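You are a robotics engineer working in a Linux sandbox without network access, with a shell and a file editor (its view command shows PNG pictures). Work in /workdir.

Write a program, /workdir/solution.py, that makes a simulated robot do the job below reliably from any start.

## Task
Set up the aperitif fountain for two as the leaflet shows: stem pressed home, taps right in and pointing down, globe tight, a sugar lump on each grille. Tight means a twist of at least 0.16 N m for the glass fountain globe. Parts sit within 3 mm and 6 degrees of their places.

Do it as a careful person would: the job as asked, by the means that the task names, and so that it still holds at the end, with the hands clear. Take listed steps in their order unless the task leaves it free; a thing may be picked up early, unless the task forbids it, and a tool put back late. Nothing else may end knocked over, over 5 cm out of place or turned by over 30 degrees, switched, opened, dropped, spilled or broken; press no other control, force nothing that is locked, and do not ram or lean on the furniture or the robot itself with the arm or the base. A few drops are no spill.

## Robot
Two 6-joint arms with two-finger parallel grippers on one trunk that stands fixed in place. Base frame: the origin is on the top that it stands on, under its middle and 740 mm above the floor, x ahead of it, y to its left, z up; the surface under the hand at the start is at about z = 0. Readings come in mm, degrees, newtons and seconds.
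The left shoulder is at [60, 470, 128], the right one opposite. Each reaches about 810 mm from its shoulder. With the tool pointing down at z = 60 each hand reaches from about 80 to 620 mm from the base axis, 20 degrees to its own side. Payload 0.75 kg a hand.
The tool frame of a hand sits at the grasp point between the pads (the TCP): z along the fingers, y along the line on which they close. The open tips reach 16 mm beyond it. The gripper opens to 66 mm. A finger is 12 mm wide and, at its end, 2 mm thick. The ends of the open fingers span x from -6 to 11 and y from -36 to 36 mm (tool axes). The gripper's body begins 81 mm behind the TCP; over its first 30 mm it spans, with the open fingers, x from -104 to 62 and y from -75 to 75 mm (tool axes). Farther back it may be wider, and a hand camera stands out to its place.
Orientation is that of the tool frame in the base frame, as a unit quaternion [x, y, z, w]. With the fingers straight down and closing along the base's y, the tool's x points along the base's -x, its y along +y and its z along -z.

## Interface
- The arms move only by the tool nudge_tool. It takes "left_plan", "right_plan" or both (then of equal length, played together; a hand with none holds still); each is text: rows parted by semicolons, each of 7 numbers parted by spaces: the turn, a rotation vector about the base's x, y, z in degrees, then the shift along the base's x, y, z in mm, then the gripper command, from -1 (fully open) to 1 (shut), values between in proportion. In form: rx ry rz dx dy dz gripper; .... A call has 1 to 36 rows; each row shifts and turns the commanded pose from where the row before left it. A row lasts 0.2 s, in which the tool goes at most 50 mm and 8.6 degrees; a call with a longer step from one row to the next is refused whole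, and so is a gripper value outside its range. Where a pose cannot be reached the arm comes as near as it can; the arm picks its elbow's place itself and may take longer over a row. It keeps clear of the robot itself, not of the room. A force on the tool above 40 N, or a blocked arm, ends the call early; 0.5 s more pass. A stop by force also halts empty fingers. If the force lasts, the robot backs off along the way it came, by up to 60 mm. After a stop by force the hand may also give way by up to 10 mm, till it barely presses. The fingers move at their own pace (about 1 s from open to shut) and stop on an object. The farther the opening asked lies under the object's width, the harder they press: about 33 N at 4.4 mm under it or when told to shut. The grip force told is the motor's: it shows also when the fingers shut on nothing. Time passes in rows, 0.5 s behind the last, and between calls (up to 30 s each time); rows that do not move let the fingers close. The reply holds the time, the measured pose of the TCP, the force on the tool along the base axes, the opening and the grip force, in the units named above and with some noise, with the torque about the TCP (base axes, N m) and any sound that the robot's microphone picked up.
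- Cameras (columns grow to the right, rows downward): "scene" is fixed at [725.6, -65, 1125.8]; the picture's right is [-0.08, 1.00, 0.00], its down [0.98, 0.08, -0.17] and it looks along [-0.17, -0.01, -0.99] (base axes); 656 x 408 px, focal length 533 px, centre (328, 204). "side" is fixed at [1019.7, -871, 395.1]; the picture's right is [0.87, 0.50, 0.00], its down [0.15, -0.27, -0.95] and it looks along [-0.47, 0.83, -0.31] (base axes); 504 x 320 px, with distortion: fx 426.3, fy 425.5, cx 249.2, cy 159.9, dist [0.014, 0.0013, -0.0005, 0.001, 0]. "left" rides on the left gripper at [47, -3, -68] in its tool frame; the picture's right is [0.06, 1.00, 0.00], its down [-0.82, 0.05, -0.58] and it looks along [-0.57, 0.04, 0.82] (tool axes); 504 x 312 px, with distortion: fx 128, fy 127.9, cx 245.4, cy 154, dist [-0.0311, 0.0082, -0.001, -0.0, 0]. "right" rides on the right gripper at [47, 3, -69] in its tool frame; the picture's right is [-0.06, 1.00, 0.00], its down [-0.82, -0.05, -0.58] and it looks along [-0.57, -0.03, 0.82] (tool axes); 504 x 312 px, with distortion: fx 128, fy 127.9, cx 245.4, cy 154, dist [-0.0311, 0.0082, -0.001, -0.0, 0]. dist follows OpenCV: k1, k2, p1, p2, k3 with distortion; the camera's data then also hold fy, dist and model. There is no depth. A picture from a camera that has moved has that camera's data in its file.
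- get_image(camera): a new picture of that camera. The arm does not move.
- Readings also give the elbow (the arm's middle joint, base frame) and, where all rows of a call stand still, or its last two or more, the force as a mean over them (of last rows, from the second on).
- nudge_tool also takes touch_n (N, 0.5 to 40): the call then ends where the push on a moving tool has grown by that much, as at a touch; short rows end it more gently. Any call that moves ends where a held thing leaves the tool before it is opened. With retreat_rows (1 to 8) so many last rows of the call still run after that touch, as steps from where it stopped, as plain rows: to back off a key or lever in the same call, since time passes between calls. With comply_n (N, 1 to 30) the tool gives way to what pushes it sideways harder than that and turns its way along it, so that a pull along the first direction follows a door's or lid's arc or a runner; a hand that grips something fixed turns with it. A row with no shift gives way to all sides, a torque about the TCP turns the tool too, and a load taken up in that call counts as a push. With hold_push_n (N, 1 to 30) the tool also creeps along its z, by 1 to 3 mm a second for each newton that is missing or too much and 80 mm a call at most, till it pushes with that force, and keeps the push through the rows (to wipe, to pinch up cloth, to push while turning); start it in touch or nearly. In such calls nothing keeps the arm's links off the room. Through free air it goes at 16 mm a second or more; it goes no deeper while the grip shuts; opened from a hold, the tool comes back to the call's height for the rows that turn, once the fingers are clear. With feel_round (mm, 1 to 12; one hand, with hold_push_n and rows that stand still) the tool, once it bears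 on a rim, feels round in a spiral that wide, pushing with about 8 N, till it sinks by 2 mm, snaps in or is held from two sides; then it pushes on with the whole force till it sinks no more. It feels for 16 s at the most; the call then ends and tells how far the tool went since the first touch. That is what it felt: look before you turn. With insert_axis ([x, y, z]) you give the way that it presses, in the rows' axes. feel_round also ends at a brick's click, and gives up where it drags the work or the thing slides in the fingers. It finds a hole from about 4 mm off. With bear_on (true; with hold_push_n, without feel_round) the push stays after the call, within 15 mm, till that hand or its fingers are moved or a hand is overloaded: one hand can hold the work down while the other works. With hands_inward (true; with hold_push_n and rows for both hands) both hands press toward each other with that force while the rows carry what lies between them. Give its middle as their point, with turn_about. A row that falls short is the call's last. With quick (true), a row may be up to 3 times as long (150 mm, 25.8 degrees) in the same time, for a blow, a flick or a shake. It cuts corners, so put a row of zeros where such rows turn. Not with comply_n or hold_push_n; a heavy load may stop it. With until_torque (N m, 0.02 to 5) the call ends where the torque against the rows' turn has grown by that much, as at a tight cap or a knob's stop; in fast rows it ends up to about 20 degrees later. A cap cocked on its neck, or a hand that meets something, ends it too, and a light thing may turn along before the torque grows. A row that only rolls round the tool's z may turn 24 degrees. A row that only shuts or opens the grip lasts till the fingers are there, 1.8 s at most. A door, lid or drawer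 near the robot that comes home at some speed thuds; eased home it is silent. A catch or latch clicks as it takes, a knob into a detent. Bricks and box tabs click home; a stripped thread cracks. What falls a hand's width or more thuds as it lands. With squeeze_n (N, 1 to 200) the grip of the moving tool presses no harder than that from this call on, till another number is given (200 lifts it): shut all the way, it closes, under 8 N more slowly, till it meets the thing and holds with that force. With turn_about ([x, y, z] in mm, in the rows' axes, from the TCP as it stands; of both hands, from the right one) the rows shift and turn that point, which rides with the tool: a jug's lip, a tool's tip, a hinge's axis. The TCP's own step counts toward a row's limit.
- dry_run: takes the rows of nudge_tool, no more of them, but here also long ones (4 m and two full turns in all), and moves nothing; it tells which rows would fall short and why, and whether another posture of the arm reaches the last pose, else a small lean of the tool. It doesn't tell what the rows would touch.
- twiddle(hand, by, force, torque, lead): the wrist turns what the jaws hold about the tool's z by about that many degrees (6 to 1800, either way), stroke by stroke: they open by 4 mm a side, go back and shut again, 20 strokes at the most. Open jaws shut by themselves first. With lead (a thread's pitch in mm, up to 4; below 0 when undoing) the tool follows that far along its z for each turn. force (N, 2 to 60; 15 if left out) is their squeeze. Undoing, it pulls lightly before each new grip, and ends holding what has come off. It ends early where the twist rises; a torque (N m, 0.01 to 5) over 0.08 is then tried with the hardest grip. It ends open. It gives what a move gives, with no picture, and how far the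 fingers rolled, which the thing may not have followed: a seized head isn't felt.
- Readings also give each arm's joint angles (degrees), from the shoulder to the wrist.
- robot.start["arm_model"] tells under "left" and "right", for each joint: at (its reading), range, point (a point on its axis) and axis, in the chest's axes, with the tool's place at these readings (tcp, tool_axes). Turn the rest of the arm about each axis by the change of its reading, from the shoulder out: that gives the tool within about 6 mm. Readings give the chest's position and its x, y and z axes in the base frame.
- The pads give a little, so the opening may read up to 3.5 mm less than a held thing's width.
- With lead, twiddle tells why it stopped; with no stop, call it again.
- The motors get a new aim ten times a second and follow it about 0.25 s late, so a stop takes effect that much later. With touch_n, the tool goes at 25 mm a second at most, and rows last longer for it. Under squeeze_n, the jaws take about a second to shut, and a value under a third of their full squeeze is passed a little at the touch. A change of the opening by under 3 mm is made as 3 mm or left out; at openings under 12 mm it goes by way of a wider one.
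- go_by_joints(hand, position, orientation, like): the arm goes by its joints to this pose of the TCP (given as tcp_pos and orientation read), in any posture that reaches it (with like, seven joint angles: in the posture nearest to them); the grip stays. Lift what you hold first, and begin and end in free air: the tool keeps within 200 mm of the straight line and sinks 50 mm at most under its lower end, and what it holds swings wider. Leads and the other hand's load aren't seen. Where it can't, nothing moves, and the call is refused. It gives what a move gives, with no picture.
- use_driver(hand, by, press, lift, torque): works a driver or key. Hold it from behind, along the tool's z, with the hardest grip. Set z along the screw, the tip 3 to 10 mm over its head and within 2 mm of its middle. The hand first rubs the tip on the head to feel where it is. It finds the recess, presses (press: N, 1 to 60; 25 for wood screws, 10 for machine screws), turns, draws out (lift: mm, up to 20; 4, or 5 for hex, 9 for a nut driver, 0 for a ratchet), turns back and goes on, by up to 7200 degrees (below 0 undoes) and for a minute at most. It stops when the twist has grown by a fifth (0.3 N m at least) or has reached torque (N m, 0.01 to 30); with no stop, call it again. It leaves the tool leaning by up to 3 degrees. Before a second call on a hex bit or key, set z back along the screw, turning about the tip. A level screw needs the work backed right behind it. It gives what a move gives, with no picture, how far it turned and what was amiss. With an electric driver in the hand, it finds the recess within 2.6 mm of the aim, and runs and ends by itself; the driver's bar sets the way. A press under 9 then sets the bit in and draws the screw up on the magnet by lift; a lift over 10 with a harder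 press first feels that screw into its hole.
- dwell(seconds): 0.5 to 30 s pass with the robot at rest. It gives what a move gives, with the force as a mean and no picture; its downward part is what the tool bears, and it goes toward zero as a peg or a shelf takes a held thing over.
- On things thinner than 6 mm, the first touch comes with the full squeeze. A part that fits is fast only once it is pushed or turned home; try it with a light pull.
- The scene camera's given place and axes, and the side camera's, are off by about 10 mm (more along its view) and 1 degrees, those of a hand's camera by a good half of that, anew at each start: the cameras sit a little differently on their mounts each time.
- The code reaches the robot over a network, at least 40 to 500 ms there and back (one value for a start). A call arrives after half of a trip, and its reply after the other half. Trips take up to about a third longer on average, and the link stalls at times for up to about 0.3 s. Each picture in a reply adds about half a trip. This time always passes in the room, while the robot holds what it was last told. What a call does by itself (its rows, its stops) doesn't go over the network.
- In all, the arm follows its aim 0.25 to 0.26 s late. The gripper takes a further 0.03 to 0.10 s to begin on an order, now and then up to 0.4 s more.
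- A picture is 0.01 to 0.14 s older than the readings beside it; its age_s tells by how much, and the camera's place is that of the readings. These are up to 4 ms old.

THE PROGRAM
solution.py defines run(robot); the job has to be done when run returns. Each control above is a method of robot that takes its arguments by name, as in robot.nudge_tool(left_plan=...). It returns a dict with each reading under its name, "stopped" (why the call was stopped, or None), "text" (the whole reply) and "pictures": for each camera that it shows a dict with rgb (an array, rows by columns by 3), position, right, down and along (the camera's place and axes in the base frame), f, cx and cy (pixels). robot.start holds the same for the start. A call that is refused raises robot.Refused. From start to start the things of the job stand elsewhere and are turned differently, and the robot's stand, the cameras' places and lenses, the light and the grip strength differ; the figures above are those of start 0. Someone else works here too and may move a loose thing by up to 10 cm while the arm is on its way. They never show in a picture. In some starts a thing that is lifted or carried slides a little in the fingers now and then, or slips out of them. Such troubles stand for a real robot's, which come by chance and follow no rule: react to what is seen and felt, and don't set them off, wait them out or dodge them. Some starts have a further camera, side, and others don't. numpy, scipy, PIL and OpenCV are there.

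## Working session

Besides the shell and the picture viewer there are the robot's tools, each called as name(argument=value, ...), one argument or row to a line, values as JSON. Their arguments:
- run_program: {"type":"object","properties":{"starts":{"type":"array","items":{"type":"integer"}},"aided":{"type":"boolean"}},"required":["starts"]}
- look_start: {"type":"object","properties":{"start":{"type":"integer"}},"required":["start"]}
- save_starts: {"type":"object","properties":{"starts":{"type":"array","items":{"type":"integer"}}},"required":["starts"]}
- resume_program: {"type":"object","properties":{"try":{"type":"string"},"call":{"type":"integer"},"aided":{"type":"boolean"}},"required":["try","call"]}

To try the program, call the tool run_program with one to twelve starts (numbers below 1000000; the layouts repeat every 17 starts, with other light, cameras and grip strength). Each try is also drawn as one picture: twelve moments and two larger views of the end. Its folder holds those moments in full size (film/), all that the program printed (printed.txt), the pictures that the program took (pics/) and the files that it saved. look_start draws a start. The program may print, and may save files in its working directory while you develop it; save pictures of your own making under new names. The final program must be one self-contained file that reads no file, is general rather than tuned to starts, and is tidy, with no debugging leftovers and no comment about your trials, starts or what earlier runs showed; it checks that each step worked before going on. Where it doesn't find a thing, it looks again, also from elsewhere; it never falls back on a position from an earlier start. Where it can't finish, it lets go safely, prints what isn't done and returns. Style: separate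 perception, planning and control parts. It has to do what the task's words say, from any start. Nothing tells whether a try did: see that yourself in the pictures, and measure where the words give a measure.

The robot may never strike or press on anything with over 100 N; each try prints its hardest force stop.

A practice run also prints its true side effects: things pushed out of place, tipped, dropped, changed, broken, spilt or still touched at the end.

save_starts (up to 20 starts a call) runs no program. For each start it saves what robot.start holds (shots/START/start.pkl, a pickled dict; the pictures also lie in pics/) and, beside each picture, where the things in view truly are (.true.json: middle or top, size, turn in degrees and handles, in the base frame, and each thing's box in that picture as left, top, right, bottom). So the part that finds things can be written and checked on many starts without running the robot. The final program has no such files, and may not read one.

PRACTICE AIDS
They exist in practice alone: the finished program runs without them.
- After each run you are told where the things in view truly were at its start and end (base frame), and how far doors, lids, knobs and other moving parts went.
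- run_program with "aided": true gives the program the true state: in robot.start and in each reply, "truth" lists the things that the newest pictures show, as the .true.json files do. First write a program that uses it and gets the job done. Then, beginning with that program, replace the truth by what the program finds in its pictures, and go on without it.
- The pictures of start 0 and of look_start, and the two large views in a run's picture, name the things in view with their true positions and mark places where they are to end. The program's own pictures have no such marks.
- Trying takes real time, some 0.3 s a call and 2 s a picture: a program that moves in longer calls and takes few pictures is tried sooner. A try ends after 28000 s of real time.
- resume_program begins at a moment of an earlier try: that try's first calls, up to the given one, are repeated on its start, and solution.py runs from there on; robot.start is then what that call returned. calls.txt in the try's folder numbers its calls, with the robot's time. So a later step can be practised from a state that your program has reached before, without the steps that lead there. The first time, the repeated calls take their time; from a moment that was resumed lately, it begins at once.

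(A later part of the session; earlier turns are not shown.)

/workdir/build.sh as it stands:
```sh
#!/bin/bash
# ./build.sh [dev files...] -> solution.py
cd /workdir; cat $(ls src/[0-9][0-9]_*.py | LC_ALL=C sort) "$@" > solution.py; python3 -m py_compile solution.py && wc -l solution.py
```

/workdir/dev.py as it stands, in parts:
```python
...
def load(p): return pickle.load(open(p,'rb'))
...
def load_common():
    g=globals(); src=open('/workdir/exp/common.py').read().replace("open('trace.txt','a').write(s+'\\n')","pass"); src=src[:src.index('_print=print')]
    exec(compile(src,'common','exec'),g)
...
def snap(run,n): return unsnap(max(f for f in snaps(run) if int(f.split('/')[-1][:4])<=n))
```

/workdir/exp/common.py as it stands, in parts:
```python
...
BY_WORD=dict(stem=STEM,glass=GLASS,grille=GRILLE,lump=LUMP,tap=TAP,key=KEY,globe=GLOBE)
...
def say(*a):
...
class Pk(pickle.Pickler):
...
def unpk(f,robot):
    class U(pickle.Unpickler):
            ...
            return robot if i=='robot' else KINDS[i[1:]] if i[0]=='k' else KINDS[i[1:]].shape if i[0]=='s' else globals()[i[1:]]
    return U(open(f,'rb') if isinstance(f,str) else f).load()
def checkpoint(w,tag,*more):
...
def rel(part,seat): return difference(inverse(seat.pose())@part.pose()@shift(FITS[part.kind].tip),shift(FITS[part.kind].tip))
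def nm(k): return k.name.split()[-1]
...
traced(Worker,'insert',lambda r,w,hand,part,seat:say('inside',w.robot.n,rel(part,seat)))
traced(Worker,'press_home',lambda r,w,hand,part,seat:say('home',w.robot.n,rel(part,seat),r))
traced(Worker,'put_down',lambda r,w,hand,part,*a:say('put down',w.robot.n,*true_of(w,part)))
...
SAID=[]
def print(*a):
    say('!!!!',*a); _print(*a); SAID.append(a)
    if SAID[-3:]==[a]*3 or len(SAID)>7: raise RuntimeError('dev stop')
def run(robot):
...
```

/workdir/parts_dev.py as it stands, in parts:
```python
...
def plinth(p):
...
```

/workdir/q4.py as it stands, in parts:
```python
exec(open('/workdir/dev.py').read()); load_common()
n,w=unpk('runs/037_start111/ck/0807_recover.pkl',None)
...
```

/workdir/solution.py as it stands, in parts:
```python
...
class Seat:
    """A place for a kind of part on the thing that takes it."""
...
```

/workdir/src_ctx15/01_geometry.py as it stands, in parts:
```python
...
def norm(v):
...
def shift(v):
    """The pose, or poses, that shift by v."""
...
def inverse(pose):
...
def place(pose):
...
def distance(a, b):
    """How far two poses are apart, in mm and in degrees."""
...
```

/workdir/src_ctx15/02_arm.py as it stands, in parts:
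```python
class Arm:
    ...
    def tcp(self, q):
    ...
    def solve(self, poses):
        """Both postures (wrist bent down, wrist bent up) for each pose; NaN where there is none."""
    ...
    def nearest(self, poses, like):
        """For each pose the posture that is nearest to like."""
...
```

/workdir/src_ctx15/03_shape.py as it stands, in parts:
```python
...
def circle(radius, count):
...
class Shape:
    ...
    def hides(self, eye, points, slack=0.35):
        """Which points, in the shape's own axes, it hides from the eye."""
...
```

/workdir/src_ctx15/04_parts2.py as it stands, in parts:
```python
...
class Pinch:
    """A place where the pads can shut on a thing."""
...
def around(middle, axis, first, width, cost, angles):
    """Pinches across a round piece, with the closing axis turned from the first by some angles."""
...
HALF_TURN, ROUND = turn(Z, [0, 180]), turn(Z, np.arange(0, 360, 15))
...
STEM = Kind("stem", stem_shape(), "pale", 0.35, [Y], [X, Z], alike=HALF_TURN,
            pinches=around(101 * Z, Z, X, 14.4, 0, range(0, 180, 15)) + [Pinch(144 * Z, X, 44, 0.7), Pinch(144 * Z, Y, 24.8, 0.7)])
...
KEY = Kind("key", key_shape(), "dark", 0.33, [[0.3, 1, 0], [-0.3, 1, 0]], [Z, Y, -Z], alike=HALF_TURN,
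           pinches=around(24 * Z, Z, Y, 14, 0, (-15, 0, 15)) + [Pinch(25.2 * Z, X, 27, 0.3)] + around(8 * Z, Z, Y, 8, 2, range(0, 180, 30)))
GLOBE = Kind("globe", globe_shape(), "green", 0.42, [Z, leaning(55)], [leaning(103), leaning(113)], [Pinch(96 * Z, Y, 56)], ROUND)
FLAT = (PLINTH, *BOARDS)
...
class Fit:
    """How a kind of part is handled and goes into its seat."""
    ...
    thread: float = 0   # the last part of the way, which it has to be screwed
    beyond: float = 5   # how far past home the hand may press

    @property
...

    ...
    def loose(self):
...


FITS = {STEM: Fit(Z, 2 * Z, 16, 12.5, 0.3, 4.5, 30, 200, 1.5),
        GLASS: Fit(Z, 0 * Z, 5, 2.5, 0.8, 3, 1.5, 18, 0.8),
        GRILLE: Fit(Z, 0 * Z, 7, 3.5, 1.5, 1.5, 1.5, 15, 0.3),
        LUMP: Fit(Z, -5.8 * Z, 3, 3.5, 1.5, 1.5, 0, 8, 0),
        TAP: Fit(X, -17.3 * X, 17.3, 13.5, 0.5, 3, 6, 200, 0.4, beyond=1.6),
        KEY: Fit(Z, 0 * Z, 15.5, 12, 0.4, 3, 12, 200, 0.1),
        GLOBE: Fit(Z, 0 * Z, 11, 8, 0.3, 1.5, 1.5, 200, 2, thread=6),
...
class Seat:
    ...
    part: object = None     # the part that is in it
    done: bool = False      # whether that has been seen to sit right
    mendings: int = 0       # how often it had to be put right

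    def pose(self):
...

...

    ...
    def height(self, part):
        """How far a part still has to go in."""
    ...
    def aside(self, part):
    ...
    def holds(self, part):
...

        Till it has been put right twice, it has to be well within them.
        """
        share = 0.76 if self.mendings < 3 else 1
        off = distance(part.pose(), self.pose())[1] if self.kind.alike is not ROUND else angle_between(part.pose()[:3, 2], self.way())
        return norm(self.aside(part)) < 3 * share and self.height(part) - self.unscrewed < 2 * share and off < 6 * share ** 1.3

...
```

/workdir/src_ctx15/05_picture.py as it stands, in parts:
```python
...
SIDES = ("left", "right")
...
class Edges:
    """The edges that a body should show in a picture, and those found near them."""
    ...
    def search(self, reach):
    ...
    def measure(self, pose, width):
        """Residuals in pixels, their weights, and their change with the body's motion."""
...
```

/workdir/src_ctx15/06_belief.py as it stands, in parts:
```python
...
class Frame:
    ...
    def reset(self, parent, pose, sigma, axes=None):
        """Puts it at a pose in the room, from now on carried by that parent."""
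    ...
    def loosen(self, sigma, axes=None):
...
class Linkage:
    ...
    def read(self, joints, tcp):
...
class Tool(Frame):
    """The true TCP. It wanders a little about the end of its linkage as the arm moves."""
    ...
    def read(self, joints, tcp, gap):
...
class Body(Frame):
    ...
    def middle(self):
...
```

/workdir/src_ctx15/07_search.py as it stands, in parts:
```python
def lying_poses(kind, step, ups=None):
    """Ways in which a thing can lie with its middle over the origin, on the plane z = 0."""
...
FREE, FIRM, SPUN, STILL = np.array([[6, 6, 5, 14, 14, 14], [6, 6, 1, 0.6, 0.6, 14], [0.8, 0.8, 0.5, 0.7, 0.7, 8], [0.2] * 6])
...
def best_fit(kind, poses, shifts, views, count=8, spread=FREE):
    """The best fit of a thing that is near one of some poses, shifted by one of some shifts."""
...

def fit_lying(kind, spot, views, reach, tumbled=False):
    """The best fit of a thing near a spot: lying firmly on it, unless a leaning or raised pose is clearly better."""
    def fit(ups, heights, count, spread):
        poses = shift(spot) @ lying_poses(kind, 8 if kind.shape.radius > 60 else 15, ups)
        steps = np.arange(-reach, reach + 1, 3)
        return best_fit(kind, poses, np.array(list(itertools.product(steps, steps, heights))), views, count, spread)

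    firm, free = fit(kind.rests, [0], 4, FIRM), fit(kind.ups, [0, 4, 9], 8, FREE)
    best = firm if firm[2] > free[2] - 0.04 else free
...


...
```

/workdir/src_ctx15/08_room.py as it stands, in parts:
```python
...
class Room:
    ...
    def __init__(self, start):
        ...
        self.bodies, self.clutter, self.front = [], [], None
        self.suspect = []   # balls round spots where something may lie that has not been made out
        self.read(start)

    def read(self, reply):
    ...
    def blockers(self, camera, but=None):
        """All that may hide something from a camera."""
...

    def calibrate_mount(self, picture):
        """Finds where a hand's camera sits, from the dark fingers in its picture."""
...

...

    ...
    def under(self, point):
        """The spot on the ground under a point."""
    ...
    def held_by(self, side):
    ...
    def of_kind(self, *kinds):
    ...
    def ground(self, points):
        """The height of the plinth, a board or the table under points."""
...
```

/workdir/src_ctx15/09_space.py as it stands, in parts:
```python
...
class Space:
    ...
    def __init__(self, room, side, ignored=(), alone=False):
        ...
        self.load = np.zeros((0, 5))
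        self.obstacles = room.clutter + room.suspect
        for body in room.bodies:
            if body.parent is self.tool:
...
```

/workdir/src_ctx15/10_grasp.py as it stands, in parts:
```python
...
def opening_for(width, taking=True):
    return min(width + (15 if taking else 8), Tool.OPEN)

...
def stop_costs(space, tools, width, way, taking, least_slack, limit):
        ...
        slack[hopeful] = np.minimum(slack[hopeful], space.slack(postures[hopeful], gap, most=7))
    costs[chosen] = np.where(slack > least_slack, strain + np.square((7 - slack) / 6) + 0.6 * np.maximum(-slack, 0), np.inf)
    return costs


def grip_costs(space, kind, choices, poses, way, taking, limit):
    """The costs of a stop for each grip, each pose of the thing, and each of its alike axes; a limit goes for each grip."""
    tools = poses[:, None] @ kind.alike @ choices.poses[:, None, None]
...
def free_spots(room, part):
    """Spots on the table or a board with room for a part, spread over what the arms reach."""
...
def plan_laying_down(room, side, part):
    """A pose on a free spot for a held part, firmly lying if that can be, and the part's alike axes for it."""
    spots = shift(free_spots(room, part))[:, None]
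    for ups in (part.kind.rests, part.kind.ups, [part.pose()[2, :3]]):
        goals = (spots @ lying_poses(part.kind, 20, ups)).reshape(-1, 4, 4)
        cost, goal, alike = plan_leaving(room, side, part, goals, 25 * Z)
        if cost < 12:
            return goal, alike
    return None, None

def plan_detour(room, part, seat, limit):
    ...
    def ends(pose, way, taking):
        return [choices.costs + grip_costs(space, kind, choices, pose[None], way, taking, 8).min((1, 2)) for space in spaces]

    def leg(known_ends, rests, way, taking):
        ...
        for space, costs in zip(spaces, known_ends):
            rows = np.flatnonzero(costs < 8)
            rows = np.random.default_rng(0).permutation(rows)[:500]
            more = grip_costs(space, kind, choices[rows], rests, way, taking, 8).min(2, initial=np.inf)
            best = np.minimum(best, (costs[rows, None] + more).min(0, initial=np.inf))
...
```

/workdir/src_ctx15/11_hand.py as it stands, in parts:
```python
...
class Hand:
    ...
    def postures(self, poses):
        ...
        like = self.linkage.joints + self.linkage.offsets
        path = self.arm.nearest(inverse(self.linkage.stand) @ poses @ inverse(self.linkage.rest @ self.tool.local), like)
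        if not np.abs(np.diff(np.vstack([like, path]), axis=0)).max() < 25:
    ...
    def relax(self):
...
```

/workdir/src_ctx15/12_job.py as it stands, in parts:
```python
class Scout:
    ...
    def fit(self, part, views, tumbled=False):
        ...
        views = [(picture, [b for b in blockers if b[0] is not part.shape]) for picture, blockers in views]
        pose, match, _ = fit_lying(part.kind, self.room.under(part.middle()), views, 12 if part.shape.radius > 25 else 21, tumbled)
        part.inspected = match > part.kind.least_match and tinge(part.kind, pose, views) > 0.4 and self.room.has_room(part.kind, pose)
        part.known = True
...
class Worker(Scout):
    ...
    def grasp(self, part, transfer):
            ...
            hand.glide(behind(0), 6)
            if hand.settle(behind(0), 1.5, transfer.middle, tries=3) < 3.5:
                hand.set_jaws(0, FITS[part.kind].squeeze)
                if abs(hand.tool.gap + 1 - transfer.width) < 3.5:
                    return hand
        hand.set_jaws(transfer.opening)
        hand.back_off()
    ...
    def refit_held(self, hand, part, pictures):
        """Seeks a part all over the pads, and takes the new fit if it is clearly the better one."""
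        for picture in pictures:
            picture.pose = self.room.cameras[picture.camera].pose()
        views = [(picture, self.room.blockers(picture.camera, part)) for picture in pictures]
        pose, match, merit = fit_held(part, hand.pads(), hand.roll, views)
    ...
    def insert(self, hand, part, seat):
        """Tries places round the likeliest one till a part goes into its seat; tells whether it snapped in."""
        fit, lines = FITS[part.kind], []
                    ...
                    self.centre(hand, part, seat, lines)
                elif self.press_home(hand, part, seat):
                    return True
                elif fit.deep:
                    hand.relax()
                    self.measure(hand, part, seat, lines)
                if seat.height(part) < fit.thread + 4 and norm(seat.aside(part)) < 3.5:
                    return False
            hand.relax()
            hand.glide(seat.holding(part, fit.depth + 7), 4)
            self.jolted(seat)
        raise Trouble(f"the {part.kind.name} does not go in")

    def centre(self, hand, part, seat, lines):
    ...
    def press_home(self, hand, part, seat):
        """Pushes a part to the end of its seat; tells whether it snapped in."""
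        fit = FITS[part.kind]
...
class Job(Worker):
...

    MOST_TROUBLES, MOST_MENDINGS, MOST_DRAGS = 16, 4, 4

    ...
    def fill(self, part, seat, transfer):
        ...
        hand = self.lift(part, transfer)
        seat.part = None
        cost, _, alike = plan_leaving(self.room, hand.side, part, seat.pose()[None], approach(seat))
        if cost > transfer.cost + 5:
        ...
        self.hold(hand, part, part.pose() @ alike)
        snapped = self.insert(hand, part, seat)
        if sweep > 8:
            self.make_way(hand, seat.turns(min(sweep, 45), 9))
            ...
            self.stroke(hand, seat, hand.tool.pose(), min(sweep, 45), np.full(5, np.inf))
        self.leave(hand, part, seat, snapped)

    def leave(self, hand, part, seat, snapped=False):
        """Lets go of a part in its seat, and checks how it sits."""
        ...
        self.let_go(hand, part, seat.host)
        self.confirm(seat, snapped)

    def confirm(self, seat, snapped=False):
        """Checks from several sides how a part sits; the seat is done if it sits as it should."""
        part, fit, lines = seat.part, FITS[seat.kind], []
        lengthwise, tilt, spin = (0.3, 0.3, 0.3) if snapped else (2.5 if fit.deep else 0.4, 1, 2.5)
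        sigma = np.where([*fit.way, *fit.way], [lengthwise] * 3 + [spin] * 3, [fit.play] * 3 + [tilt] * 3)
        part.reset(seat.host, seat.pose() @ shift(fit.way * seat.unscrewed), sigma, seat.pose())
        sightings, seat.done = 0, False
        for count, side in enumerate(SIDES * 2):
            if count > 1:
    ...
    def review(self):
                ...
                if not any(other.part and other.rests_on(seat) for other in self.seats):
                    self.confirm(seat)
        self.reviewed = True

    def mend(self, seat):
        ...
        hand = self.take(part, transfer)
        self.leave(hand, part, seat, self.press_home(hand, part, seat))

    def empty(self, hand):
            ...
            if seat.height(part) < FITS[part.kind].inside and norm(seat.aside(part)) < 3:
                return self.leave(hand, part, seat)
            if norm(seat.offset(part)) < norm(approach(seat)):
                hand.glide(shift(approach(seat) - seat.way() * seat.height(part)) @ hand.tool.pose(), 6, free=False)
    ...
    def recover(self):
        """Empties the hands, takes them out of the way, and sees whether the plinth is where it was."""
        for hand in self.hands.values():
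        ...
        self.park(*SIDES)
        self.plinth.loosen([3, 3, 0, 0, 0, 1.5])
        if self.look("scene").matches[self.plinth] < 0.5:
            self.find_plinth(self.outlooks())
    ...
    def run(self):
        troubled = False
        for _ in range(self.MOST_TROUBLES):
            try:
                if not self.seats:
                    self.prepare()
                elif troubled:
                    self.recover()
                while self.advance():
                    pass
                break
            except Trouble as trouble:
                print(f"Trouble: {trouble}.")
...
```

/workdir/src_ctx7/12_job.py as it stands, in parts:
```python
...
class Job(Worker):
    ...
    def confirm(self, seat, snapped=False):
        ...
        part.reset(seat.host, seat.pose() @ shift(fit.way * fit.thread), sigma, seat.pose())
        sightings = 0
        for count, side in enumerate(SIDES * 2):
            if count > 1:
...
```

View /workdir/v/a.jpg

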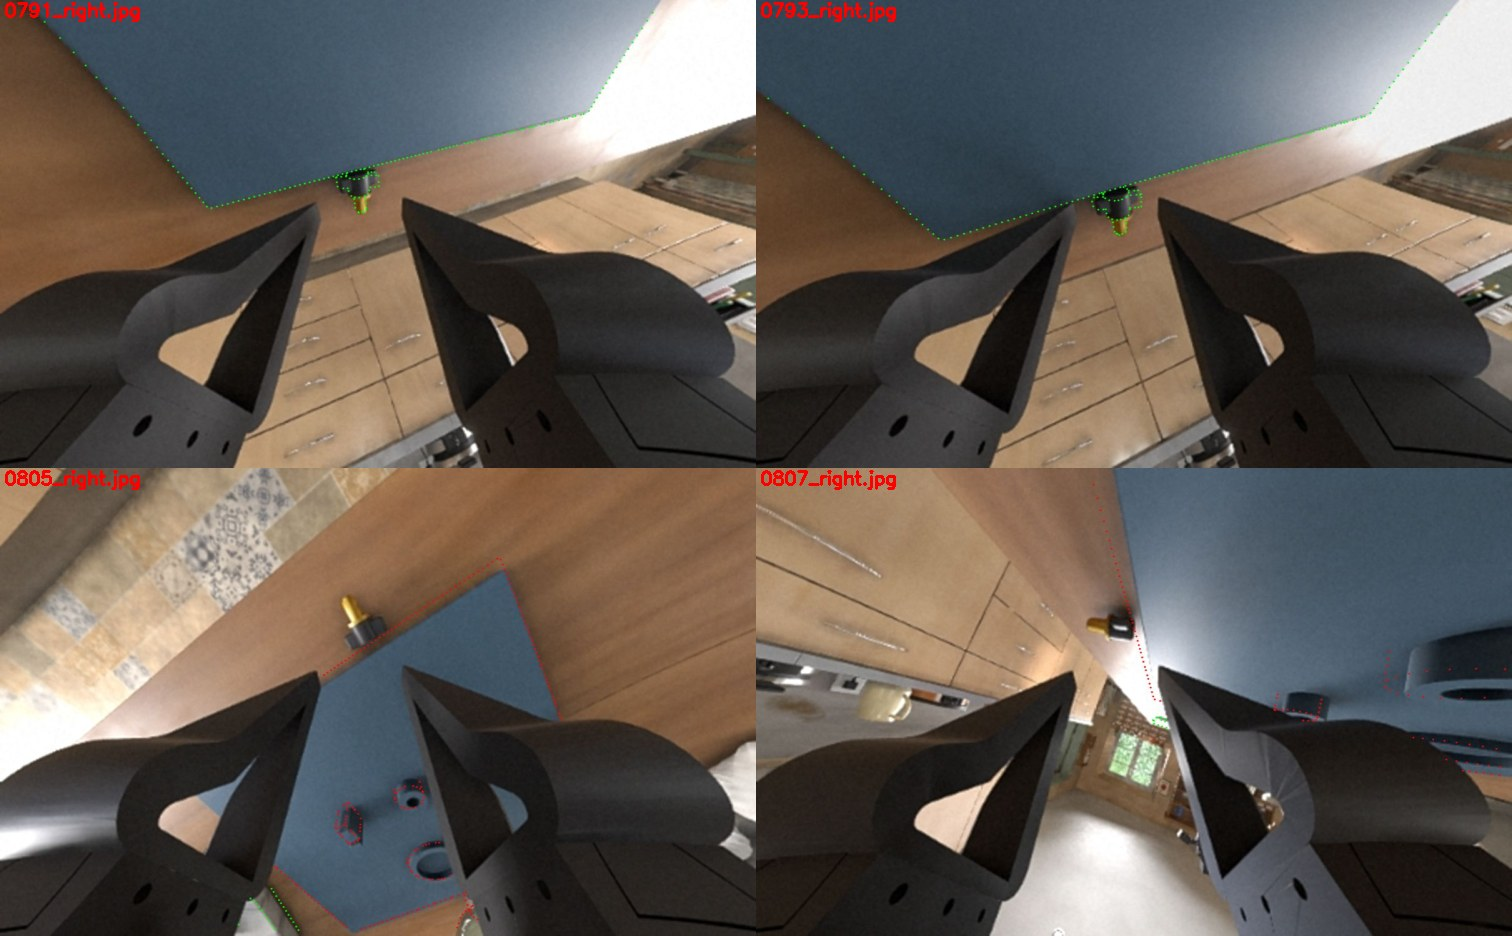

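```bash
cd /workdir && export OMP_NUM_THREADS=1; sed -n '/checkpoint 799/,/checkpoint 815/p' runs/037_start111/trace.txt | cut -c1-200; cat src/06_belief.py | sed -n 60,219p
```

```text
== checkpoint 799 recover
    travel 802 r q [ -0. -20. 100.  -0.  90.  -0.] miss 
  look 803 scene board:0.41 board:0.71 plinth:0.72 grille:0.54 grille:0.60 stem:0.47 globe:0.59 tap:0.65 tap:0.52 (1.1s)
== checkpoint 803 next
    travel 804 r q [  19.   42.   61.  -15.   66. -123.] miss 
  look 805 right board:0.44 plinth:0.37 globe:0.42 (0.8s)
    travel 806 r q [  -4.   38.   81.   59.   53. -124.] miss 
  look 807 right board:0.18 board:0.51 (0.9s)
    slow fit_lying 9s
  fit 807 key True 0.50 [657.0, -348.0, 8.0] -95.00 96 est [ 657.99 -342.93    8.46] -91.30 96.16
choose key None cost inf width None
!!!! Trouble: no hand can take the key to its place.
== checkpoint 807 recover
    travel 810 r q [  0. -20. 100.   0.  90.   0.] miss 
  look 811 scene board:0.41 board:0.71 plinth:0.71 grille:0.54 grille:0.61 stem:0.47 globe:0.61 tap:0.64 tap:0.53 (1.1s)
== checkpoint 811 next
    travel 812 r q [  19.   42.   60.  -15.   66. -123.] miss 
  look 813 right board:0.43 plinth:0.36 globe:0.42 (1.0s)
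    travel 814 r q [  -4.   38.   81.   59.   52. -125.] miss 
  look 815 right board:0.18 board:0.59 (0.8s)
    slow fit_lying 8s
  fit 815 key True 0.49 [657.0, -348.0, 8.0] -95.00 96 est [ 657.77 -343.25    8.42] -88.29 94.37
choose key None cost inf width None
!!!! Trouble: no hand can take the key to its place.
== checkpoint 815 recover
        else:
            columns, outer = self.parent.motion(), self.parent.pose()
        columns[:, self.slot] += carried(outer) @ twists(self.local)
        return columns

    def _spread(self, sigma, axes):
        """The covariance of steps of that size in some axes, which are given in the room."""
        if axes is None:
            return np.diag(np.square(sigma))
        inner = inverse(self.parent.pose()) @ axes if self.parent else axes
        steps = np.linalg.solve(twists(self.local), carried(inner) @ twists(np.eye(4))) * sigma
        return steps @ steps.T

    def reset(self, parent, pose, sigma, axes=None):
        """Puts it at a pose in the room, from now on carried by that parent."""
        self.parent = parent
        self.local = inverse(parent.pose()) @ pose if parent else pose
        self.belief.forget(self.slot, self._spread(sigma, axes))

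    def loosen(self, sigma, axes=None):
        self.belief.covariance[self.slot, self.slot] += self._spread(sigma, axes)

    def doubt(self, other, point):
        """How uncertain the place of a point on it is, seen from another frame."""
        link = self.motion() - other.motion()
        link = link[:3] + np.cross(link[3:].T, point).T
        return np.sqrt(np.trace(link @ self.belief.covariance @ link.T))


class Linkage:
    """The true place of an arm's end: each joint is read with an offset, and the arm stands shifted."""

    def __init__(self, belief, arm):
        self.belief, self.arm = belief, arm
        self.values = np.zeros(9)
        self.joints, self.rest = np.zeros(6), np.eye(4)
        belief.claim(self, [0.7, 0.7, 0.7, 3, 3, 3, 9, 9, 5])

    @property
    def offsets(self):
        return (self.values + self.belief.error[self.slot])[:6]

    @property
    def stand(self):
        return shift((self.values + self.belief.error[self.slot])[6:])

    def absorb(self, error):
        self.values = self.values + error

    def read(self, joints, tcp):
        self.joints, self.rest = joints, inverse(self.arm.tcp(joints)) @ tcp

    def pose(self):
        return self.stand @ self.arm.tcp(self.joints + self.offsets) @ self.rest

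    def motion(self):
        columns = np.zeros((6, self.belief.SIZE))
        columns[:, self.slot] = np.hstack([carried(self.stand) @ self.arm.joint_twists(self.joints + self.offsets),
                                           np.eye(6)[:, :3]])
        return columns


class Tool(Frame):
    """The true TCP. It wanders a little about the end of its linkage as the arm moves."""

    WANDER = np.array([0.9, 0.9, 0.9, 0.2, 0.2, 0.2])
    OPEN = 66.0

    def __init__(self, belief, arm):
        super().__init__(belief, np.eye(4), self.WANDER, Linkage(belief, arm))
        self.gap = self.OPEN

    def read(self, joints, tcp, gap):
        kept = np.exp(-np.abs(joints - self.parent.joints).sum() / 60)
        self.local = nudged(np.eye(4), kept * difference(self.local, np.eye(4)))
        self.belief.covariance[self.slot] *= kept
        self.belief.covariance[:, self.slot] *= kept
        self.loosen(self.WANDER * np.sqrt(1 - kept ** 2))
        self.parent.read(joints, tcp)
        self.gap = gap

    def fingers(self):
        return [(shape, self.pose() @ shift(Y * side * self.gap / 2)) for side, shape in FINGERS.items()]


class Body(Frame):
    """A thing in the room."""

    def __init__(self, belief, kind, pose, sigma):
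        super().__init__(belief, pose, sigma)
        self.kind, self.shape = kind, kind.shape
        self.known = True       # false while it has to be looked for
        self.match = None       # the share of its edges that the last picture showed where expected
        self.inspected = False  # whether it has been seen from close by since it was last moved

    def middle(self):
        return apply(self.pose(), self.shape.middle)

    def seen(self):
        return (self.match or 0) > self.kind.least_match


def cross_entropy(score, size, spreads, count=300):
    """The best point of a score over standard normal variables, sought with ever sharper responses."""
    random = np.random.default_rng(0)
    mean, covariance = np.zeros(size), np.eye(size) * 1.5
    for spread in spreads:
        samples = random.multivariate_normal(mean, covariance, count)
        samples[0] = mean
        elite = samples[np.argsort(-score(samples, spread))[:count // 12]]
        mean, covariance = elite.mean(0), np.cov(elite.T) * 1.3 + np.eye(size) * 2e-4
    return mean


def sight(body, camera, picture, blockers):
    """Fits a body's edges in a picture and lets the belief learn from it if they match.

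    Gives the share of the edges that match, or None if too little of the body is in view.
    """
    belief = body.belief
    picture.pose = camera.pose()
    edges = Edges(picture, body.shape, body.pose(), blockers)
    if edges.count < 14:
        return None
    link = body.motion() - camera.motion()
    values, vectors = np.linalg.eigh(link @ belief.covariance @ link.T)
    root = vectors * np.sqrt(np.maximum(values, 1e-14))
    blur = np.sqrt(np.mean(np.square(edges.rows(body.pose()) @ root).sum(1)))
    if blur > 1.6:
        centre = shift(body.middle())
        steps = np.linalg.solve(twists(centre), root)
        thinned = slice(None, None, 1 + edges.count // 120)
        points, normals = apply(inverse(centre) @ body.pose(), edges.local[thinned]), edges.normals[thinned]

        def score(samples, spread):
            pixels = picture.pixels(apply(inverse(picture.pose) @ nudged(centre, samples @ steps.T), points))
            return edges.layer.respond(pixels, normals, spread).mean(1) - 0.003 * np.square(samples).sum(1)

        best = cross_entropy(score, 6, [s for s in (6, 6, 4, 4, 2, 2, 1, 1) if s < 1.3 * blur])
        belief.error = belief.covariance @ link.T @ np.linalg.lstsq(root.T, best, rcond=None)[0]
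    for reach, width in ((5, 2.2), (3, 1.2), (2, 0.8))[int(blur < 0.8):]:
        picture.pose = camera.pose()
        edges = Edges(picture, body.shape, body.pose(), blockers)
        if edges.count < 10:
            belief.discard()
            return None
        edges.search(reach)
        for _ in range(2):
            information, pull = edges.information(body.pose(), width)
            belief.propose(link, information, pull)
            picture.pose = camera.pose()
    match = edges.match(body.pose())
    surprise = norm(np.linalg.lstsq(root, link @ belief.error, rcond=None)[0])
    if match > body.kind.least_match and surprise < 6.5:
        belief.accept(link, information)
    else:
        belief.discard()
        match = min(match, body.kind.least_match)
    picture.pose = camera.pose()
    return match
```

```bash
cd /workdir && export OMP_NUM_THREADS=1; cat > q5.py <<'E'
exec(open('/workdir/dev.py').read()); load_common()
import re
for run in sorted(glob.glob('runs/03[4-7]_start*')):
    L=open(run+'/trace.txt').read().split('\n')
    for i,l in enumerate(L):
        if 'REFIT' in l:
            looks=[x for x in L[i-3:i] if x.startswith('  look')]
            k=i-1
            while not L[k].startswith('  look'): k-=1
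            looks=[L[k]]
            if L[k-1].startswith('  look') and L[k-1].split()[2]!=L[k].split()[2]: looks=[L[k-1],L[k]]
            out=[]
            for x in looks:
                room,P,truth=snap(run.split('/')[1],int(x.split()[1]))
                part=room.held_by('left') or room.held_by('right')
                P.pose=room.cameras[P.camera].pose()
                a=Edges(P,part.shape,part.pose(),room.blockers(P.camera,part)).count; b=Edges(P,part.shape,part.pose(),[]).count
                m=re.search(nm(part.kind)+r':([\d.]+)',x)
                out.append('%d/%d=%.2f m%s'%(a,b,a/max(b,1),m and m.group(1)))
            print(run[5:].replace('_start','.'),re.sub(' +',' ',l)[7:],'|',*out,'| T' if any('!!!!' in x for x in L[i+1:i+2]) else '')
E
python3 q5.py | cut -c1-130
```

```text
034.13 211 grille [-0.3 0. 1.4 0.5 -4.1 0.5] | 122/122=1.00 m0.57 98/127=0.77 m0.46 
034.14 203 grille [ 1.2 -0.3 -2.2 1.4 6.4 0.8] | 112/118=0.95 m0.75 91/105=0.87 m0.41 
034.14 310 lump [-2.2 -0.3 -0.1 2.3 3. -0. ] | 55/55=1.00 m0.44 47/64=0.73 m0.67 
034.15 201 grille [ 0.5 -0.1 -1.3 -0.5 2. -0.1] | 118/122=0.97 m0.77 93/111=0.84 m0.39 
034.15 449 key [-3.8 -0. -4.9 -1.2 7.7 1.4] | 69/136=0.51 m0.21 0/66=0.00 mNone 
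036.102 183 grille [ 0.7 -0.2 -0.8 -0.9 -5.1 -0.4] | 116/122=0.95 m0.64 125/132=0.95 m0.40 
036.102 220 grille [ 0.2 0.1 -0.3 -0.5 -1. -0.3] | 118/122=0.97 m0.77 124/128=0.97 m0.35 
036.102 224 grille [ 1.4 0.2 -0.2 2.3 -8.5 1.1] | 119/122=0.98 m0.79 123/126=0.98 m0.23 
036.102 570 tap [-0.9 0. 1.4 -0.4 0.2 0.3] | 114/118=0.97 m0.51 134/155=0.86 m0.69 
036.103 193 glass [ 0. -0.5 -3.7 0.2 -6.4 0.7] | 184/184=1.00 m0.23 159/159=1.00 m0.17 
036.103 237 grille [ 0.1 0.1 -0. 0.6 -1.8 0.5] | 113/122=0.93 m0.81 126/134=0.94 m0.23 
036.103 247 grille [ 0.4 -0.1 -0.8 -0.1 1.2 0.3] | 113/122=0.93 m0.72 117/125=0.94 m0.40 
036.103 295 grille [ 0.1 -0.1 -0.1 -0.5 -1.6 -0.5] | 115/122=0.94 m0.38 125/130=0.96 m0.22 
036.105 481 key [-0.6 0.1 -0.1 -1.6 3.4 0.2] | 137/137=1.00 m0.42 
036.106 188 grille [-0.5 0.5 0.1 -0.7 0.2 -0.5] | 111/122=0.91 m0.49 131/139=0.94 m0.70 
036.106 231 grille [-0.4 0.3 0.2 1.3 0.4 0.2] | 122/122=1.00 m0.63 67/80=0.84 m0.40 
036.106 254 grille [-0.6 0. -0.6 -0.2 3.6 -0. ] | 122/122=1.00 m0.60 88/105=0.84 m0.34 
036.106 608 globe [11. 0.3 23.3 0.4 39. -0. ] | 354/409=0.87 m0.22 
036.107 269 lump [-2.2 -0.4 3.2 0.6 -3.5 -0.3] | 60/60=1.00 m0.58 
036.107 570 key [ 0.4 -0.3 0.6 1.8 3.2 0.1] | 107/107=1.00 m0.46 84/106=0.79 m0.33 
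036.107 721 globe [ 6.9 -0.2 28.2 -0.5 45.1 -0. ] | 363/430=0.84 m0.22 
036.107 743 globe [ 4.1 0.7 20.5 -0.1 32.6 -0.7] | 367/433=0.85 m0.23 
036.107 777 globe [ 3.8 0.1 9.1 -0.1 16.2 -0.2] | 341/387=0.88 m0.30 | T
036.107 817 globe [ 1.7 0.3 6.7 -0.3 12.3 -0.4] | 339/388=0.87 m0.28 | T
037.104 225 grille [ 0.9 0.4 -2.3 -0.3 6.7 -0.2] | 116/122=0.95 m0.86 81/95=0.85 m0.67 
037.104 234 grille [ 0.2 0. -0.5 -0.3 0.6 -0.1] | 121/121=1.00 m0.80 84/98=0.86 m0.68 
037.104 241 grille [ 0.3 0.1 -0.8 -0.1 1.1 -0.1] | 119/121=0.98 m0.80 84/97=0.87 m0.68 
037.108 250 grille [ 2.1 -0.2 -1. -0.4 -8.9 -0.2] | 122/122=1.00 m0.66 123/129=0.95 m0.42 
037.108 295 grille [-0.4 0.1 0.7 0.6 0.2 0.6] | 122/122=1.00 m0.53 118/126=0.94 m0.32 
037.108 427 tap [ 0. 4.3 -2.4 -5.7 -1.7 -6.9] | 128/137=0.93 m0.33 154/154=1.00 m0.19 
037.108 616 key [ 2.3 -0.3 0.4 1.2 8.2 0.3] | 68/68=1.00 m0.49 92/112=0.82 m0.29 
037.108 621 key [ 0.2 -0.5 -2.2 0.4 -4.6 0.9] | 70/70=1.00 m0.45 81/100=0.81 m0.26 
037.108 641 key [-0.3 -0.2 -1.1 0.8 -3.6 0.1] | 70/70=1.00 m0.57 75/98=0.77 m0.29 
037.108 752 key [ 1. 0.2 2.6 -0.9 12.4 -0.9] | 102/102=1.00 m0.41 54/84=0.64 m0.43 
037.109 325 lump [ 0.1 -0.1 -0.9 0. -4.6 0. ] | 55/60=0.92 m0.55 33/42=0.79 m0.75 
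037.110 394 tap [-2. 2. -2.5 -2.3 -5.4 -3.1] | 116/116=1.00 m0.45 121/174=0.70 m0.35 
037.110 444 tap [ 1.7 -3.8 4.1 5.2 6.1 6.4] | 130/130=1.00 m0.40 147/147=1.00 m0.30 
037.110 455 tap [-0.6 3.4 -1.3 -5. -1.8 -5.2] | 114/124=0.92 m0.41 146/146=1.00 m0.35 
037.110 587 key [-1.3 -0.4 -0.2 -0.1 1.5 -1. ] | 71/125=0.57 m0.12 44/89=0.49 m0.42 
037.111 114 stem [ 3.9 0.2 -0.9 0.3 -0.2 -0.2] | 276/296=0.93 m0.36 308/349=0.88 m0.39 
037.111 254 grille [ 1.4 0.5 -0.5 -3.5 -5.1 -2.8] | 118/122=0.97 m0.57 111/117=0.95 m0.61 
037.111 289 grille [-0.5 -0. 0.9 0.6 -1.3 0.3] | 116/116=1.00 m0.71 
037.111 481 tap [ 1.6 1.5 -0. -1.3 2.3 -3.1] | 146/146=1.00 m0.49 175/192=0.91 m0.34 
037.111 620 tap [ -3.1 6.2 3.8 7.6 7.7 -10.9] | 143/233=0.61 m0.54 79/144=0.55 m0.17 
037.112 303 lump [-0.5 0.1 0.9 0.1 3.1 0.3] | 60/60=1.00 m0.59 39/57=0.68 mNone 
037.112 318 lump [-0.7 0. 1.2 0.4 2.4 0.1] | 60/60=1.00 m0.58 39/57=0.68 mNone 
037.113 315 lump [ 0.3 -0. -0.2 0.7 4. -0.2] | 81/81=1.00 m0.64 
037.113 319 lump [-0.4 -0. 0.2 -0.2 -3.4 0.6] | 60/60=1.00 m0.63 26/35=0.74 m0.83 
037.113 674 lump [ 4.5 0. -8.7 -0. -30.8 0. ] | 15/60=0.25 m0.33 | T
037.113 678 lump [-5.5 0.4 13.6 0.4 46.4 -0.7] | 78/78=1.00 m0.33 | T
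037.113 709 lump [ -6.4 0. -11.9 0. -25.4 -0. ] | 0/60=0.00 mNone | T
037.114 305 lump [ -0.5 0.1 0.6 -0.9 -13.2 -0.3] | 60/60=1.00 m0.73 49/68=0.72 m0.26 
037.114 366 lump [-0.4 -0. 0.2 -0.2 -1.8 0.7] | 60/60=1.00 m0.64 
037.114 376 lump [ 0.5 0.1 -1.1 -0.2 -1.4 0. ] | 78/80=0.97 m0.63 35/46=0.76 m0.59 
037.114 414 tap [-2. -3.2 1.6 4. 0.7 6.9] | 123/210=0.59 m0.47 153/199=0.77 m0.28 
037.114 482 tap [-1.4 -2. 1.8 2.9 0.5 3.9] | 121/201=0.60 m0.50 154/180=0.86 m0.27 
037.115 240 grille [-0.6 -0.1 1. 1.3 -3. 1.4] | 122/122=1.00 m0.64 78/109=0.72 m0.45 
037.115 251 grille [ 0.1 0. -0.1 0.3 0.3 0.2] | 122/122=1.00 m0.69 83/104=0.80 m0.23 
037.116 218 grille [ 1. -0.4 -2.4 0.5 1.7 0.4] | 115/122=0.94 m0.61 
037.116 222 grille [-0.1 0.2 -0.2 1.7 1.7 0.5] | 117/122=0.96 m0.59 80/83=0.96 m0.24 
037.116 285 lump [-0.5 -0.1 1. -0.1 -0.1 -0.2] | 73/73=1.00 m0.65 
037.116 510 key [ 4.4 -0.7 2.5 -0.5 19.7 2.4] | 50/107=0.47 m0.13 4/63=0.06 mNone | T
037.116 516 key [ -7.6 0.5 -6.1 0.7 -19.2 -0.3] | 125/130=0.96 m0.33 | T
037.117 307 lump [-2.1 0.1 2.8 -0.7 4.9 0.9] | 60/60=1.00 m0.48 42/56=0.75 mNone 
037.118 279 grille [ 0.5 -0.1 -2. 2.4 0.6 1.4] | 115/122=0.94 m0.28 86/89=0.97 m0.51 
037.118 533 tap [ 0.5 -0.1 -0.9 0.4 -0.1 0.2] | 131/183=0.72 m0.41 155/172=0.90 m0.65 
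```

```bash
cd /workdir && export OMP_NUM_THREADS=1; cat sub.py; cat > e2.py <<'E'
from sub import sub
# 1 stem must snap
sub('''    beyond: float = 5   # how far past home the hand may press
''','''    beyond: float = 5   # how far past home the hand may press, which covers the part's sliding in the fingers
    snaps: bool = False
''')
sub("STEM: Fit(Z, 2 * Z, 16, 12.5, 0.3, 4.5, 30, 200, 1.5),","STEM: Fit(Z, 2 * Z, 16, 12.5, 0.3, 4.5, 30, 200, 1.5, beyond=14, snaps=True),")
sub("KEY: Fit(Z, 0 * Z, 15.5, 12, 0.4, 3, 12, 200, 0.1),","KEY: Fit(Z, 0 * Z, 15.5, 12, 0.4, 3, 8, 200, 0.1, beyond=2.5),")
sub('''    done: bool = False      # whether that has been seen to sit right
''','''    snapped: bool = False   # whether that has been heard to snap in
    done: bool = False      # whether it has been seen to sit right
''')
sub('''        Till it has been put right twice, it has to be well within them.
        """
        share = 0.76 if self.mendings < 3 else 1
''','''        Till it has been put right twice, it has to be well within them, and to have snapped in if it is made to.
        """
        strict = self.mendings < 3
        if strict and FITS[self.kind].snaps and not self.snapped:
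            return False
        share = 1 if not strict else 0.9 if self.done else 0.76
''')
sub('''        """Tries places round the likeliest one till a part goes into its seat; tells whether it snapped in."""''',
    '''        """Tries places round the likeliest one till a part goes into its seat."""''')
sub('''                elif self.press_home(hand, part, seat):
                    return True
                elif fit.deep:
                    hand.relax()
                    self.measure(hand, part, seat, lines)
                if seat.height(part) < fit.thread + 4 and norm(seat.aside(part)) < 3.5:
                    return False
''','''                else:
                    self.press_home(hand, part, seat)
                if fit.deep and not seat.snapped:
                    hand.relax()
                    self.measure(hand, part, seat, lines)
                if seat.snapped or seat.height(part) < fit.thread + 4 and norm(seat.aside(part)) < 3.5:
                    return
''')
sub('''        """Pushes a part to the end of its seat; tells whether it snapped in."""''','''        """Pushes a part to the end of its seat, and listens for its snap."""''')
sub('''        self.jolted(seat)
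        return bool(hand.heard)
''','''        seat.snapped = fit.snaps and bool(hand.heard)
        self.jolted(seat)
''')
sub("        seat.part = None\n        cost, _, alike","        seat.part, seat.snapped = None, False\n        cost, _, alike")
sub("        snapped = self.insert(hand, part, seat)\n","        self.insert(hand, part, seat)\n")
sub("        self.leave(hand, part, seat, snapped)\n","        self.leave(hand, part, seat)\n")
sub("    def leave(self, hand, part, seat, snapped=False):","    def leave(self, hand, part, seat):")
sub("        self.confirm(seat, snapped)\n","        self.confirm(seat)\n")
sub("    def confirm(self, seat, snapped=False):","    def confirm(self, seat):")
sub("(0.3, 0.3, 0.3) if snapped else","(0.3, 0.3, 0.3) if seat.snapped else")
sub("        sightings, seat.done = 0, False\n","        sightings = 0\n")
sub('''        self.leave(hand, part, seat, self.press_home(hand, part, seat))
''','''        self.press_home(hand, part, seat)
        self.leave(hand, part, seat)
''')
# 3
sub("path = self.arm.nearest(inverse(self.linkage.stand) @ poses @ inverse(self.linkage.rest @ self.tool.local), like)",
    "path = self.arm.solve(inverse(self.linkage.stand) @ poses @ inverse(self.linkage.rest @ self.tool.local))[0]")
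# 4
sub('''def fit_lying(kind, spot, views, reach, tumbled=False):
    """The best fit of a thing near a spot: lying firmly on it, unless a leaning or raised pose is clearly better."""''',
'''def fit_lying(kind, spot, views, reach, tumbled=False, step=0):
    """The best fit of a thing near a spot: lying firmly on it, unless a leaning or raised pose is clearly better.

    It may lean over a step of some height, by which the ground falls away near the spot.
    """''')
sub("        steps = np.arange(-reach, reach + 1, 3)\n        return best_fit(kind, poses, np.array(list(itertools.product(steps, steps, heights))), views, count, spread)",
    "        shifts = np.arange(-reach, reach + 1, 3)\n        return best_fit(kind, poses, np.array(list(itertools.product(shifts, shifts, heights))), views, count, spread)")
sub("fit(kind.ups, [0, 4, 9], 8, FREE)","fit(kind.ups, np.arange(9, -1 - 0.7 * step, -4.5), 8, FREE)")
sub("        pose, match, _ = fit_lying(part.kind, self.room.under(part.middle()), views, 12 if part.shape.radius > 25 else 21, tumbled)\n",
    "        spot, size = self.room.under(part.middle()), part.shape.radius\n"
    "        step = spot[2] - self.room.ground(spot + circle(size, 12)).min()\n"
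    "        pose, match, _ = fit_lying(part.kind, spot, views, 12 if size > 25 else 21, tumbled, max(step, 0))\n")
# 5 peg pinch nearer the tip
sub("+ [Pinch(25.2 * Z, X, 27, 0.3)] + around(8 * Z, Z, Y, 8, 2, range(0, 180, 30)))",
    "+ [Pinch(25.2 * Z, X, 27, 0.3)]\n           + around(8 * Z, Z, Y, 8, 2, range(0, 180, 30)) + around(4.5 * Z, Z, Y, 8, 3, range(0, 180, 30)))")
# 6 exposure
sub('''    def calibrate_mount(self, picture):''','''    def exposure(self, picture, body):
        """The share of a body's edges in a picture that nothing hides."""
        seen, whole = (Edges(picture, body.shape, body.pose(), blockers).count for blockers in (self.blockers(picture.camera, body), []))
        return seen / max(whole, 1)

    def calibrate_mount(self, picture):''')
sub('''        """Seeks a part all over the pads, and takes the new fit if it is clearly the better one."""
        for picture in pictures:
            picture.pose = self.room.cameras[picture.camera].pose()
''','''        """Seeks a part all over the pads, unless it is hidden, and takes the new fit if it is clearly the better one."""
        for picture in pictures:
            picture.pose = self.room.cameras[picture.camera].pose()
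        if max(self.room.exposure(picture, part) for picture in pictures) < 0.55:
            return
''')
# 7 grasp
sub("min(width + (15 if taking else 8), Tool.OPEN)","min(width + (12 if taking else 8), Tool.OPEN)")
sub('''            if hand.settle(behind(0), 1.5, transfer.middle, tries=3) < 3.5:
                hand.set_jaws(0, FITS[part.kind].squeeze)
                if abs(hand.tool.gap + 1 - transfer.width) < 3.5:
                    return hand
''','''            miss = hand.settle(behind(0), 1.5, transfer.middle, tries=3)
            if 3 < miss < 6:    # a finger may rest on the ground
                hand.set_jaws(transfer.width + 5)
                miss = hand.settle(behind(0), 1.5, transfer.middle, tries=2)
            if miss < 4:
                hand.set_jaws(0, FITS[part.kind].squeeze)
                if abs(hand.tool.gap + 1 - transfer.width) < 3.5:
                    return hand
            self.room.failed_grips.append(behind(0))
''')
sub('''        self.suspect = []   # balls round spots where something may lie that has not been made out
''','''        self.suspect = []       # balls round spots where something may lie that has not been made out
        self.failed_grips = []  # poses of a TCP in which the fingers did not get hold
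''')
sub("        self.obstacles = room.clutter + room.suspect\n","        self.obstacles, self.failed_grips = room.clutter + room.suspect, room.failed_grips\n")
sub('''    costs[chosen] = np.where(slack > least_slack, strain + np.square((7 - slack) / 6) + 0.6 * np.maximum(-slack, 0), np.inf)
    return costs
''','''    costs[chosen] = np.where(slack > least_slack, strain + np.square((7 - slack) / 6) + 0.6 * np.maximum(-slack, 0), np.inf)
    for failed, half_turn in itertools.product(space.failed_grips if taking else (), HALF_TURN):
        far, turned = distance(tools[chosen], failed @ half_turn)
        costs[chosen] += 2.5 * ((far < 15) & (turned < 25))
    return costs
''')
sub('''        return [choices.costs + grip_costs(space, kind, choices, pose[None], way, taking, 8).min((1, 2)) for space in spaces]
''','''        costs = np.array([choices.costs + grip_costs(space, kind, choices, pose[None], way, taking, 20).min((1, 2)) for space in spaces])
        return np.where(costs < max(8, costs.min() + 2), costs, np.inf)
''')
sub('''            rows = np.flatnonzero(costs < 8)
            rows = np.random.default_rng(0).permutation(rows)[:500]
''','''            rows = np.random.default_rng(0).permutation(np.flatnonzero(np.isfinite(costs)))[:500]
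''')
# 2 laying down
sub('''    """A pose on a free spot for a held part, firmly lying if that can be, and the part's alike axes for it."""
    spots = shift(free_spots(room, part))[:, None]
    for ups in (part.kind.rests, part.kind.ups, [part.pose()[2, :3]]):
        goals = (spots @ lying_poses(part.kind, 20, ups)).reshape(-1, 4, 4)
''','''    """A pose on a free spot for a held part, firmly lying if that can be, and the part's alike axes for it.

    Where the fingers reach below the part, the pose is a little over the spot.
    """
    spots = free_spots(room, part)
    for rise, ups in itertools.product((0, 6, 14), (part.kind.rests, part.kind.ups, [part.pose()[2, :3]])):
        goals = (shift(spots + rise * Z)[:, None] @ lying_poses(part.kind, 20, ups)).reshape(-1, 4, 4)
''')
# boards may be pushed
sub('''        """Empties the hands, takes them out of the way, and sees whether the plinth is where it was."""''',
    '''        """Empties the hands, takes them out of the way, and sees whether the plinth and the boards are where they were."""''')
sub("        self.plinth.loosen([3, 3, 0, 0, 0, 1.5])\n","        for body in self.room.of_kind(*FLAT):\n            body.loosen([3, 3, 0, 0, 0, 1.5])\n")
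# 8 steps cap
sub("MOST_TROUBLES, MOST_MENDINGS, MOST_DRAGS = 16, 4, 4","MOST_STEPS, MOST_MENDINGS, MOST_DRAGS = 64, 4, 4")
sub('''        for _ in range(self.MOST_TROUBLES):
            try:
                if not self.seats:
                    self.prepare()
                elif troubled:
                    self.recover()
                while self.advance():
                    pass
                break
''','''        for _ in range(self.MOST_STEPS):
            try:
                if not self.seats:
                    self.prepare()
                elif troubled:
                    self.recover()
                elif not self.advance():
                    break
                troubled = False
''')
E
python3 e2.py; grep -n "def circle" -A5 src/01_geometry.py src/03_shape.py; grep -n "def distance" -A5 src/01_geometry.py; python3 q4.py | tail -1
```

```text
import glob
def sub(a,b,count=1):
    fs=[f for f in sorted(glob.glob('/workdir/src/[0-9]*.py')) if a in open(f).read()]
    assert len(fs)==1,(len(fs),a)
    s=open(fs[0]).read(); assert s.count(a)==count,(s.count(a),a); open(fs[0],'w').write(s.replace(a,b))
src/03_shape.py:18:def circle(radius, count):
src/03_shape.py-19-    angles = (np.arange(count) + 0.5) * 2 * np.pi / count
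src/03_shape.py-20-    return radius * np.stack([np.cos(angles), np.sin(angles), np.zeros(count)], 1)
src/03_shape.py-21-
src/03_shape.py-22-
src/03_shape.py-23-class Shape:
112:def distance(a, b):
113-    """How far two poses are apart, in mm and in degrees."""
114-    d = difference(a, b)
115-    return norm(d[..., :3]), norm(d[..., 3:])
116-
117-
stem board [531.75 328.21  -0.44] 82.14125556856291 [-647.6  -216.81    7.9 ]Traceback (most recent call last):
  File "/workdir/q4.py", line 8, in <module>
    sp=Space(w.room,side,[part],alone=True)
  File "/workdir/src/09_space.py", line 16, in __init__
    self.obstacles, self.failed_grips = room.clutter + room.suspect, room.failed_grips
                                                                     ^^^^^^^^^^^^^^^^^
AttributeError: 'Room' object has no attribute 'failed_grips'
```

```bash
cd /workdir && export OMP_NUM_THREADS=1; python3 - <<'E'
s=open('exp/common.py').read()
s=s.replace("say('home',w.robot.n,rel(part,seat),r))","say('home',w.robot.n,rel(part,seat),seat.snapped))")
s=s.replace("    return U(open(f,'rb') if isinstance(f,str) else f).load()","""    r=U(open(f,'rb') if isinstance(f,str) else f).load()
    for o in r:
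        for q in (o,getattr(o,'room',None)):
            if isinstance(q,Room): q.__dict__.setdefault('failed_grips',[])
        for st in getattr(o,'seats',[]): st.__dict__.setdefault('snapped',st.kind is STEM and st.done)
    return r""")
s=s.replace("if SAID[-3:]==[a]*3 or len(SAID)>7:","if SAID[-4:]==[a]*4 or len(SAID)>9:")
open('exp/common.py','w').write(s)
E
cat > q1.py <<'E'
exec(open('/workdir/dev.py').read()); load_common()
n,w=unpk(sys.argv[1],None); K=BY_WORD[sys.argv[2]]
for k in SIDES: w.room.tools[k].read(Hand.PARKED,w.room.tools[k].parent.arm.tcp(Hand.PARKED),66)
for _ in range(4):
    t=time.time()
    seats=[s for s in w.seats if s.kind is K and not s.done]
    part,seat,T=plan_pairing(w.room,w.loose(K),seats)
    print(part.middle(),part.pose()[:3,2],T.side,T.cost,T.detour,T.width,T.side and (place(T.goal),T.goal[:3,2]),T.side and T.middle,time.time()-t)
    if not T.detour: break
    part.reset(None,T.goal,np.zeros(6))
E
python3 q1.py runs/037_start111/ck/0807_recover.pkl key; ls runs/037_start114/ck | tail -12; python3 q1.py runs/037_start114/ck/0601_recover.pkl tap
```

```text
[ 657.99 -342.93    8.46] [-0.99 -0.04 -0.11] right 8.53452847926819 True 8 (array([ 296.82, -174.14,    8.5 ]), array([-0.59,  0.81,  0.  ])) [ 2.  0. 13.] 1.0011863708496094
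[ 288.  -162.     8.5] [-0.59  0.81  0.  ] right 3.7371240971732793 False 27 (array([493.04, -41.67, 160.21]), array([0.02, 0.  , 1.  ])) [ 2. -0. 13.] 0.05062365531921387
0330_next.pkl
0351_next.pkl
0388_next.pkl
0520_next.pkl
0523_recover.pkl
0527_next.pkl
0563_next.pkl
0586_next.pkl
0601_recover.pkl
0605_next.pkl
0619_recover.pkl
0623_next.pkl
[325.37 350.91  10.57] [ 0.96  0.29 -0.01] left 5.260793225039781 True 11.3 (array([502.65, 338.9 ,  17.31]), array([ 0.21, -0.15,  0.97])) [ 2.  0. 11.] 0.9235074520111084
[486.   351.    18.47] [ 0.21 -0.15  0.97] left 0.0 False 20.0 (array([487.43, -10.53, 164.42]), array([ 0., -0.,  1.])) [2. 0. 3.] 0.11471176147460938
```

```bash
cd /workdir && ./build.sh exp/common.py && python3 -c "import ast;ast.parse(open('solution.py').read())"
```

```text
2963 solution.py
```

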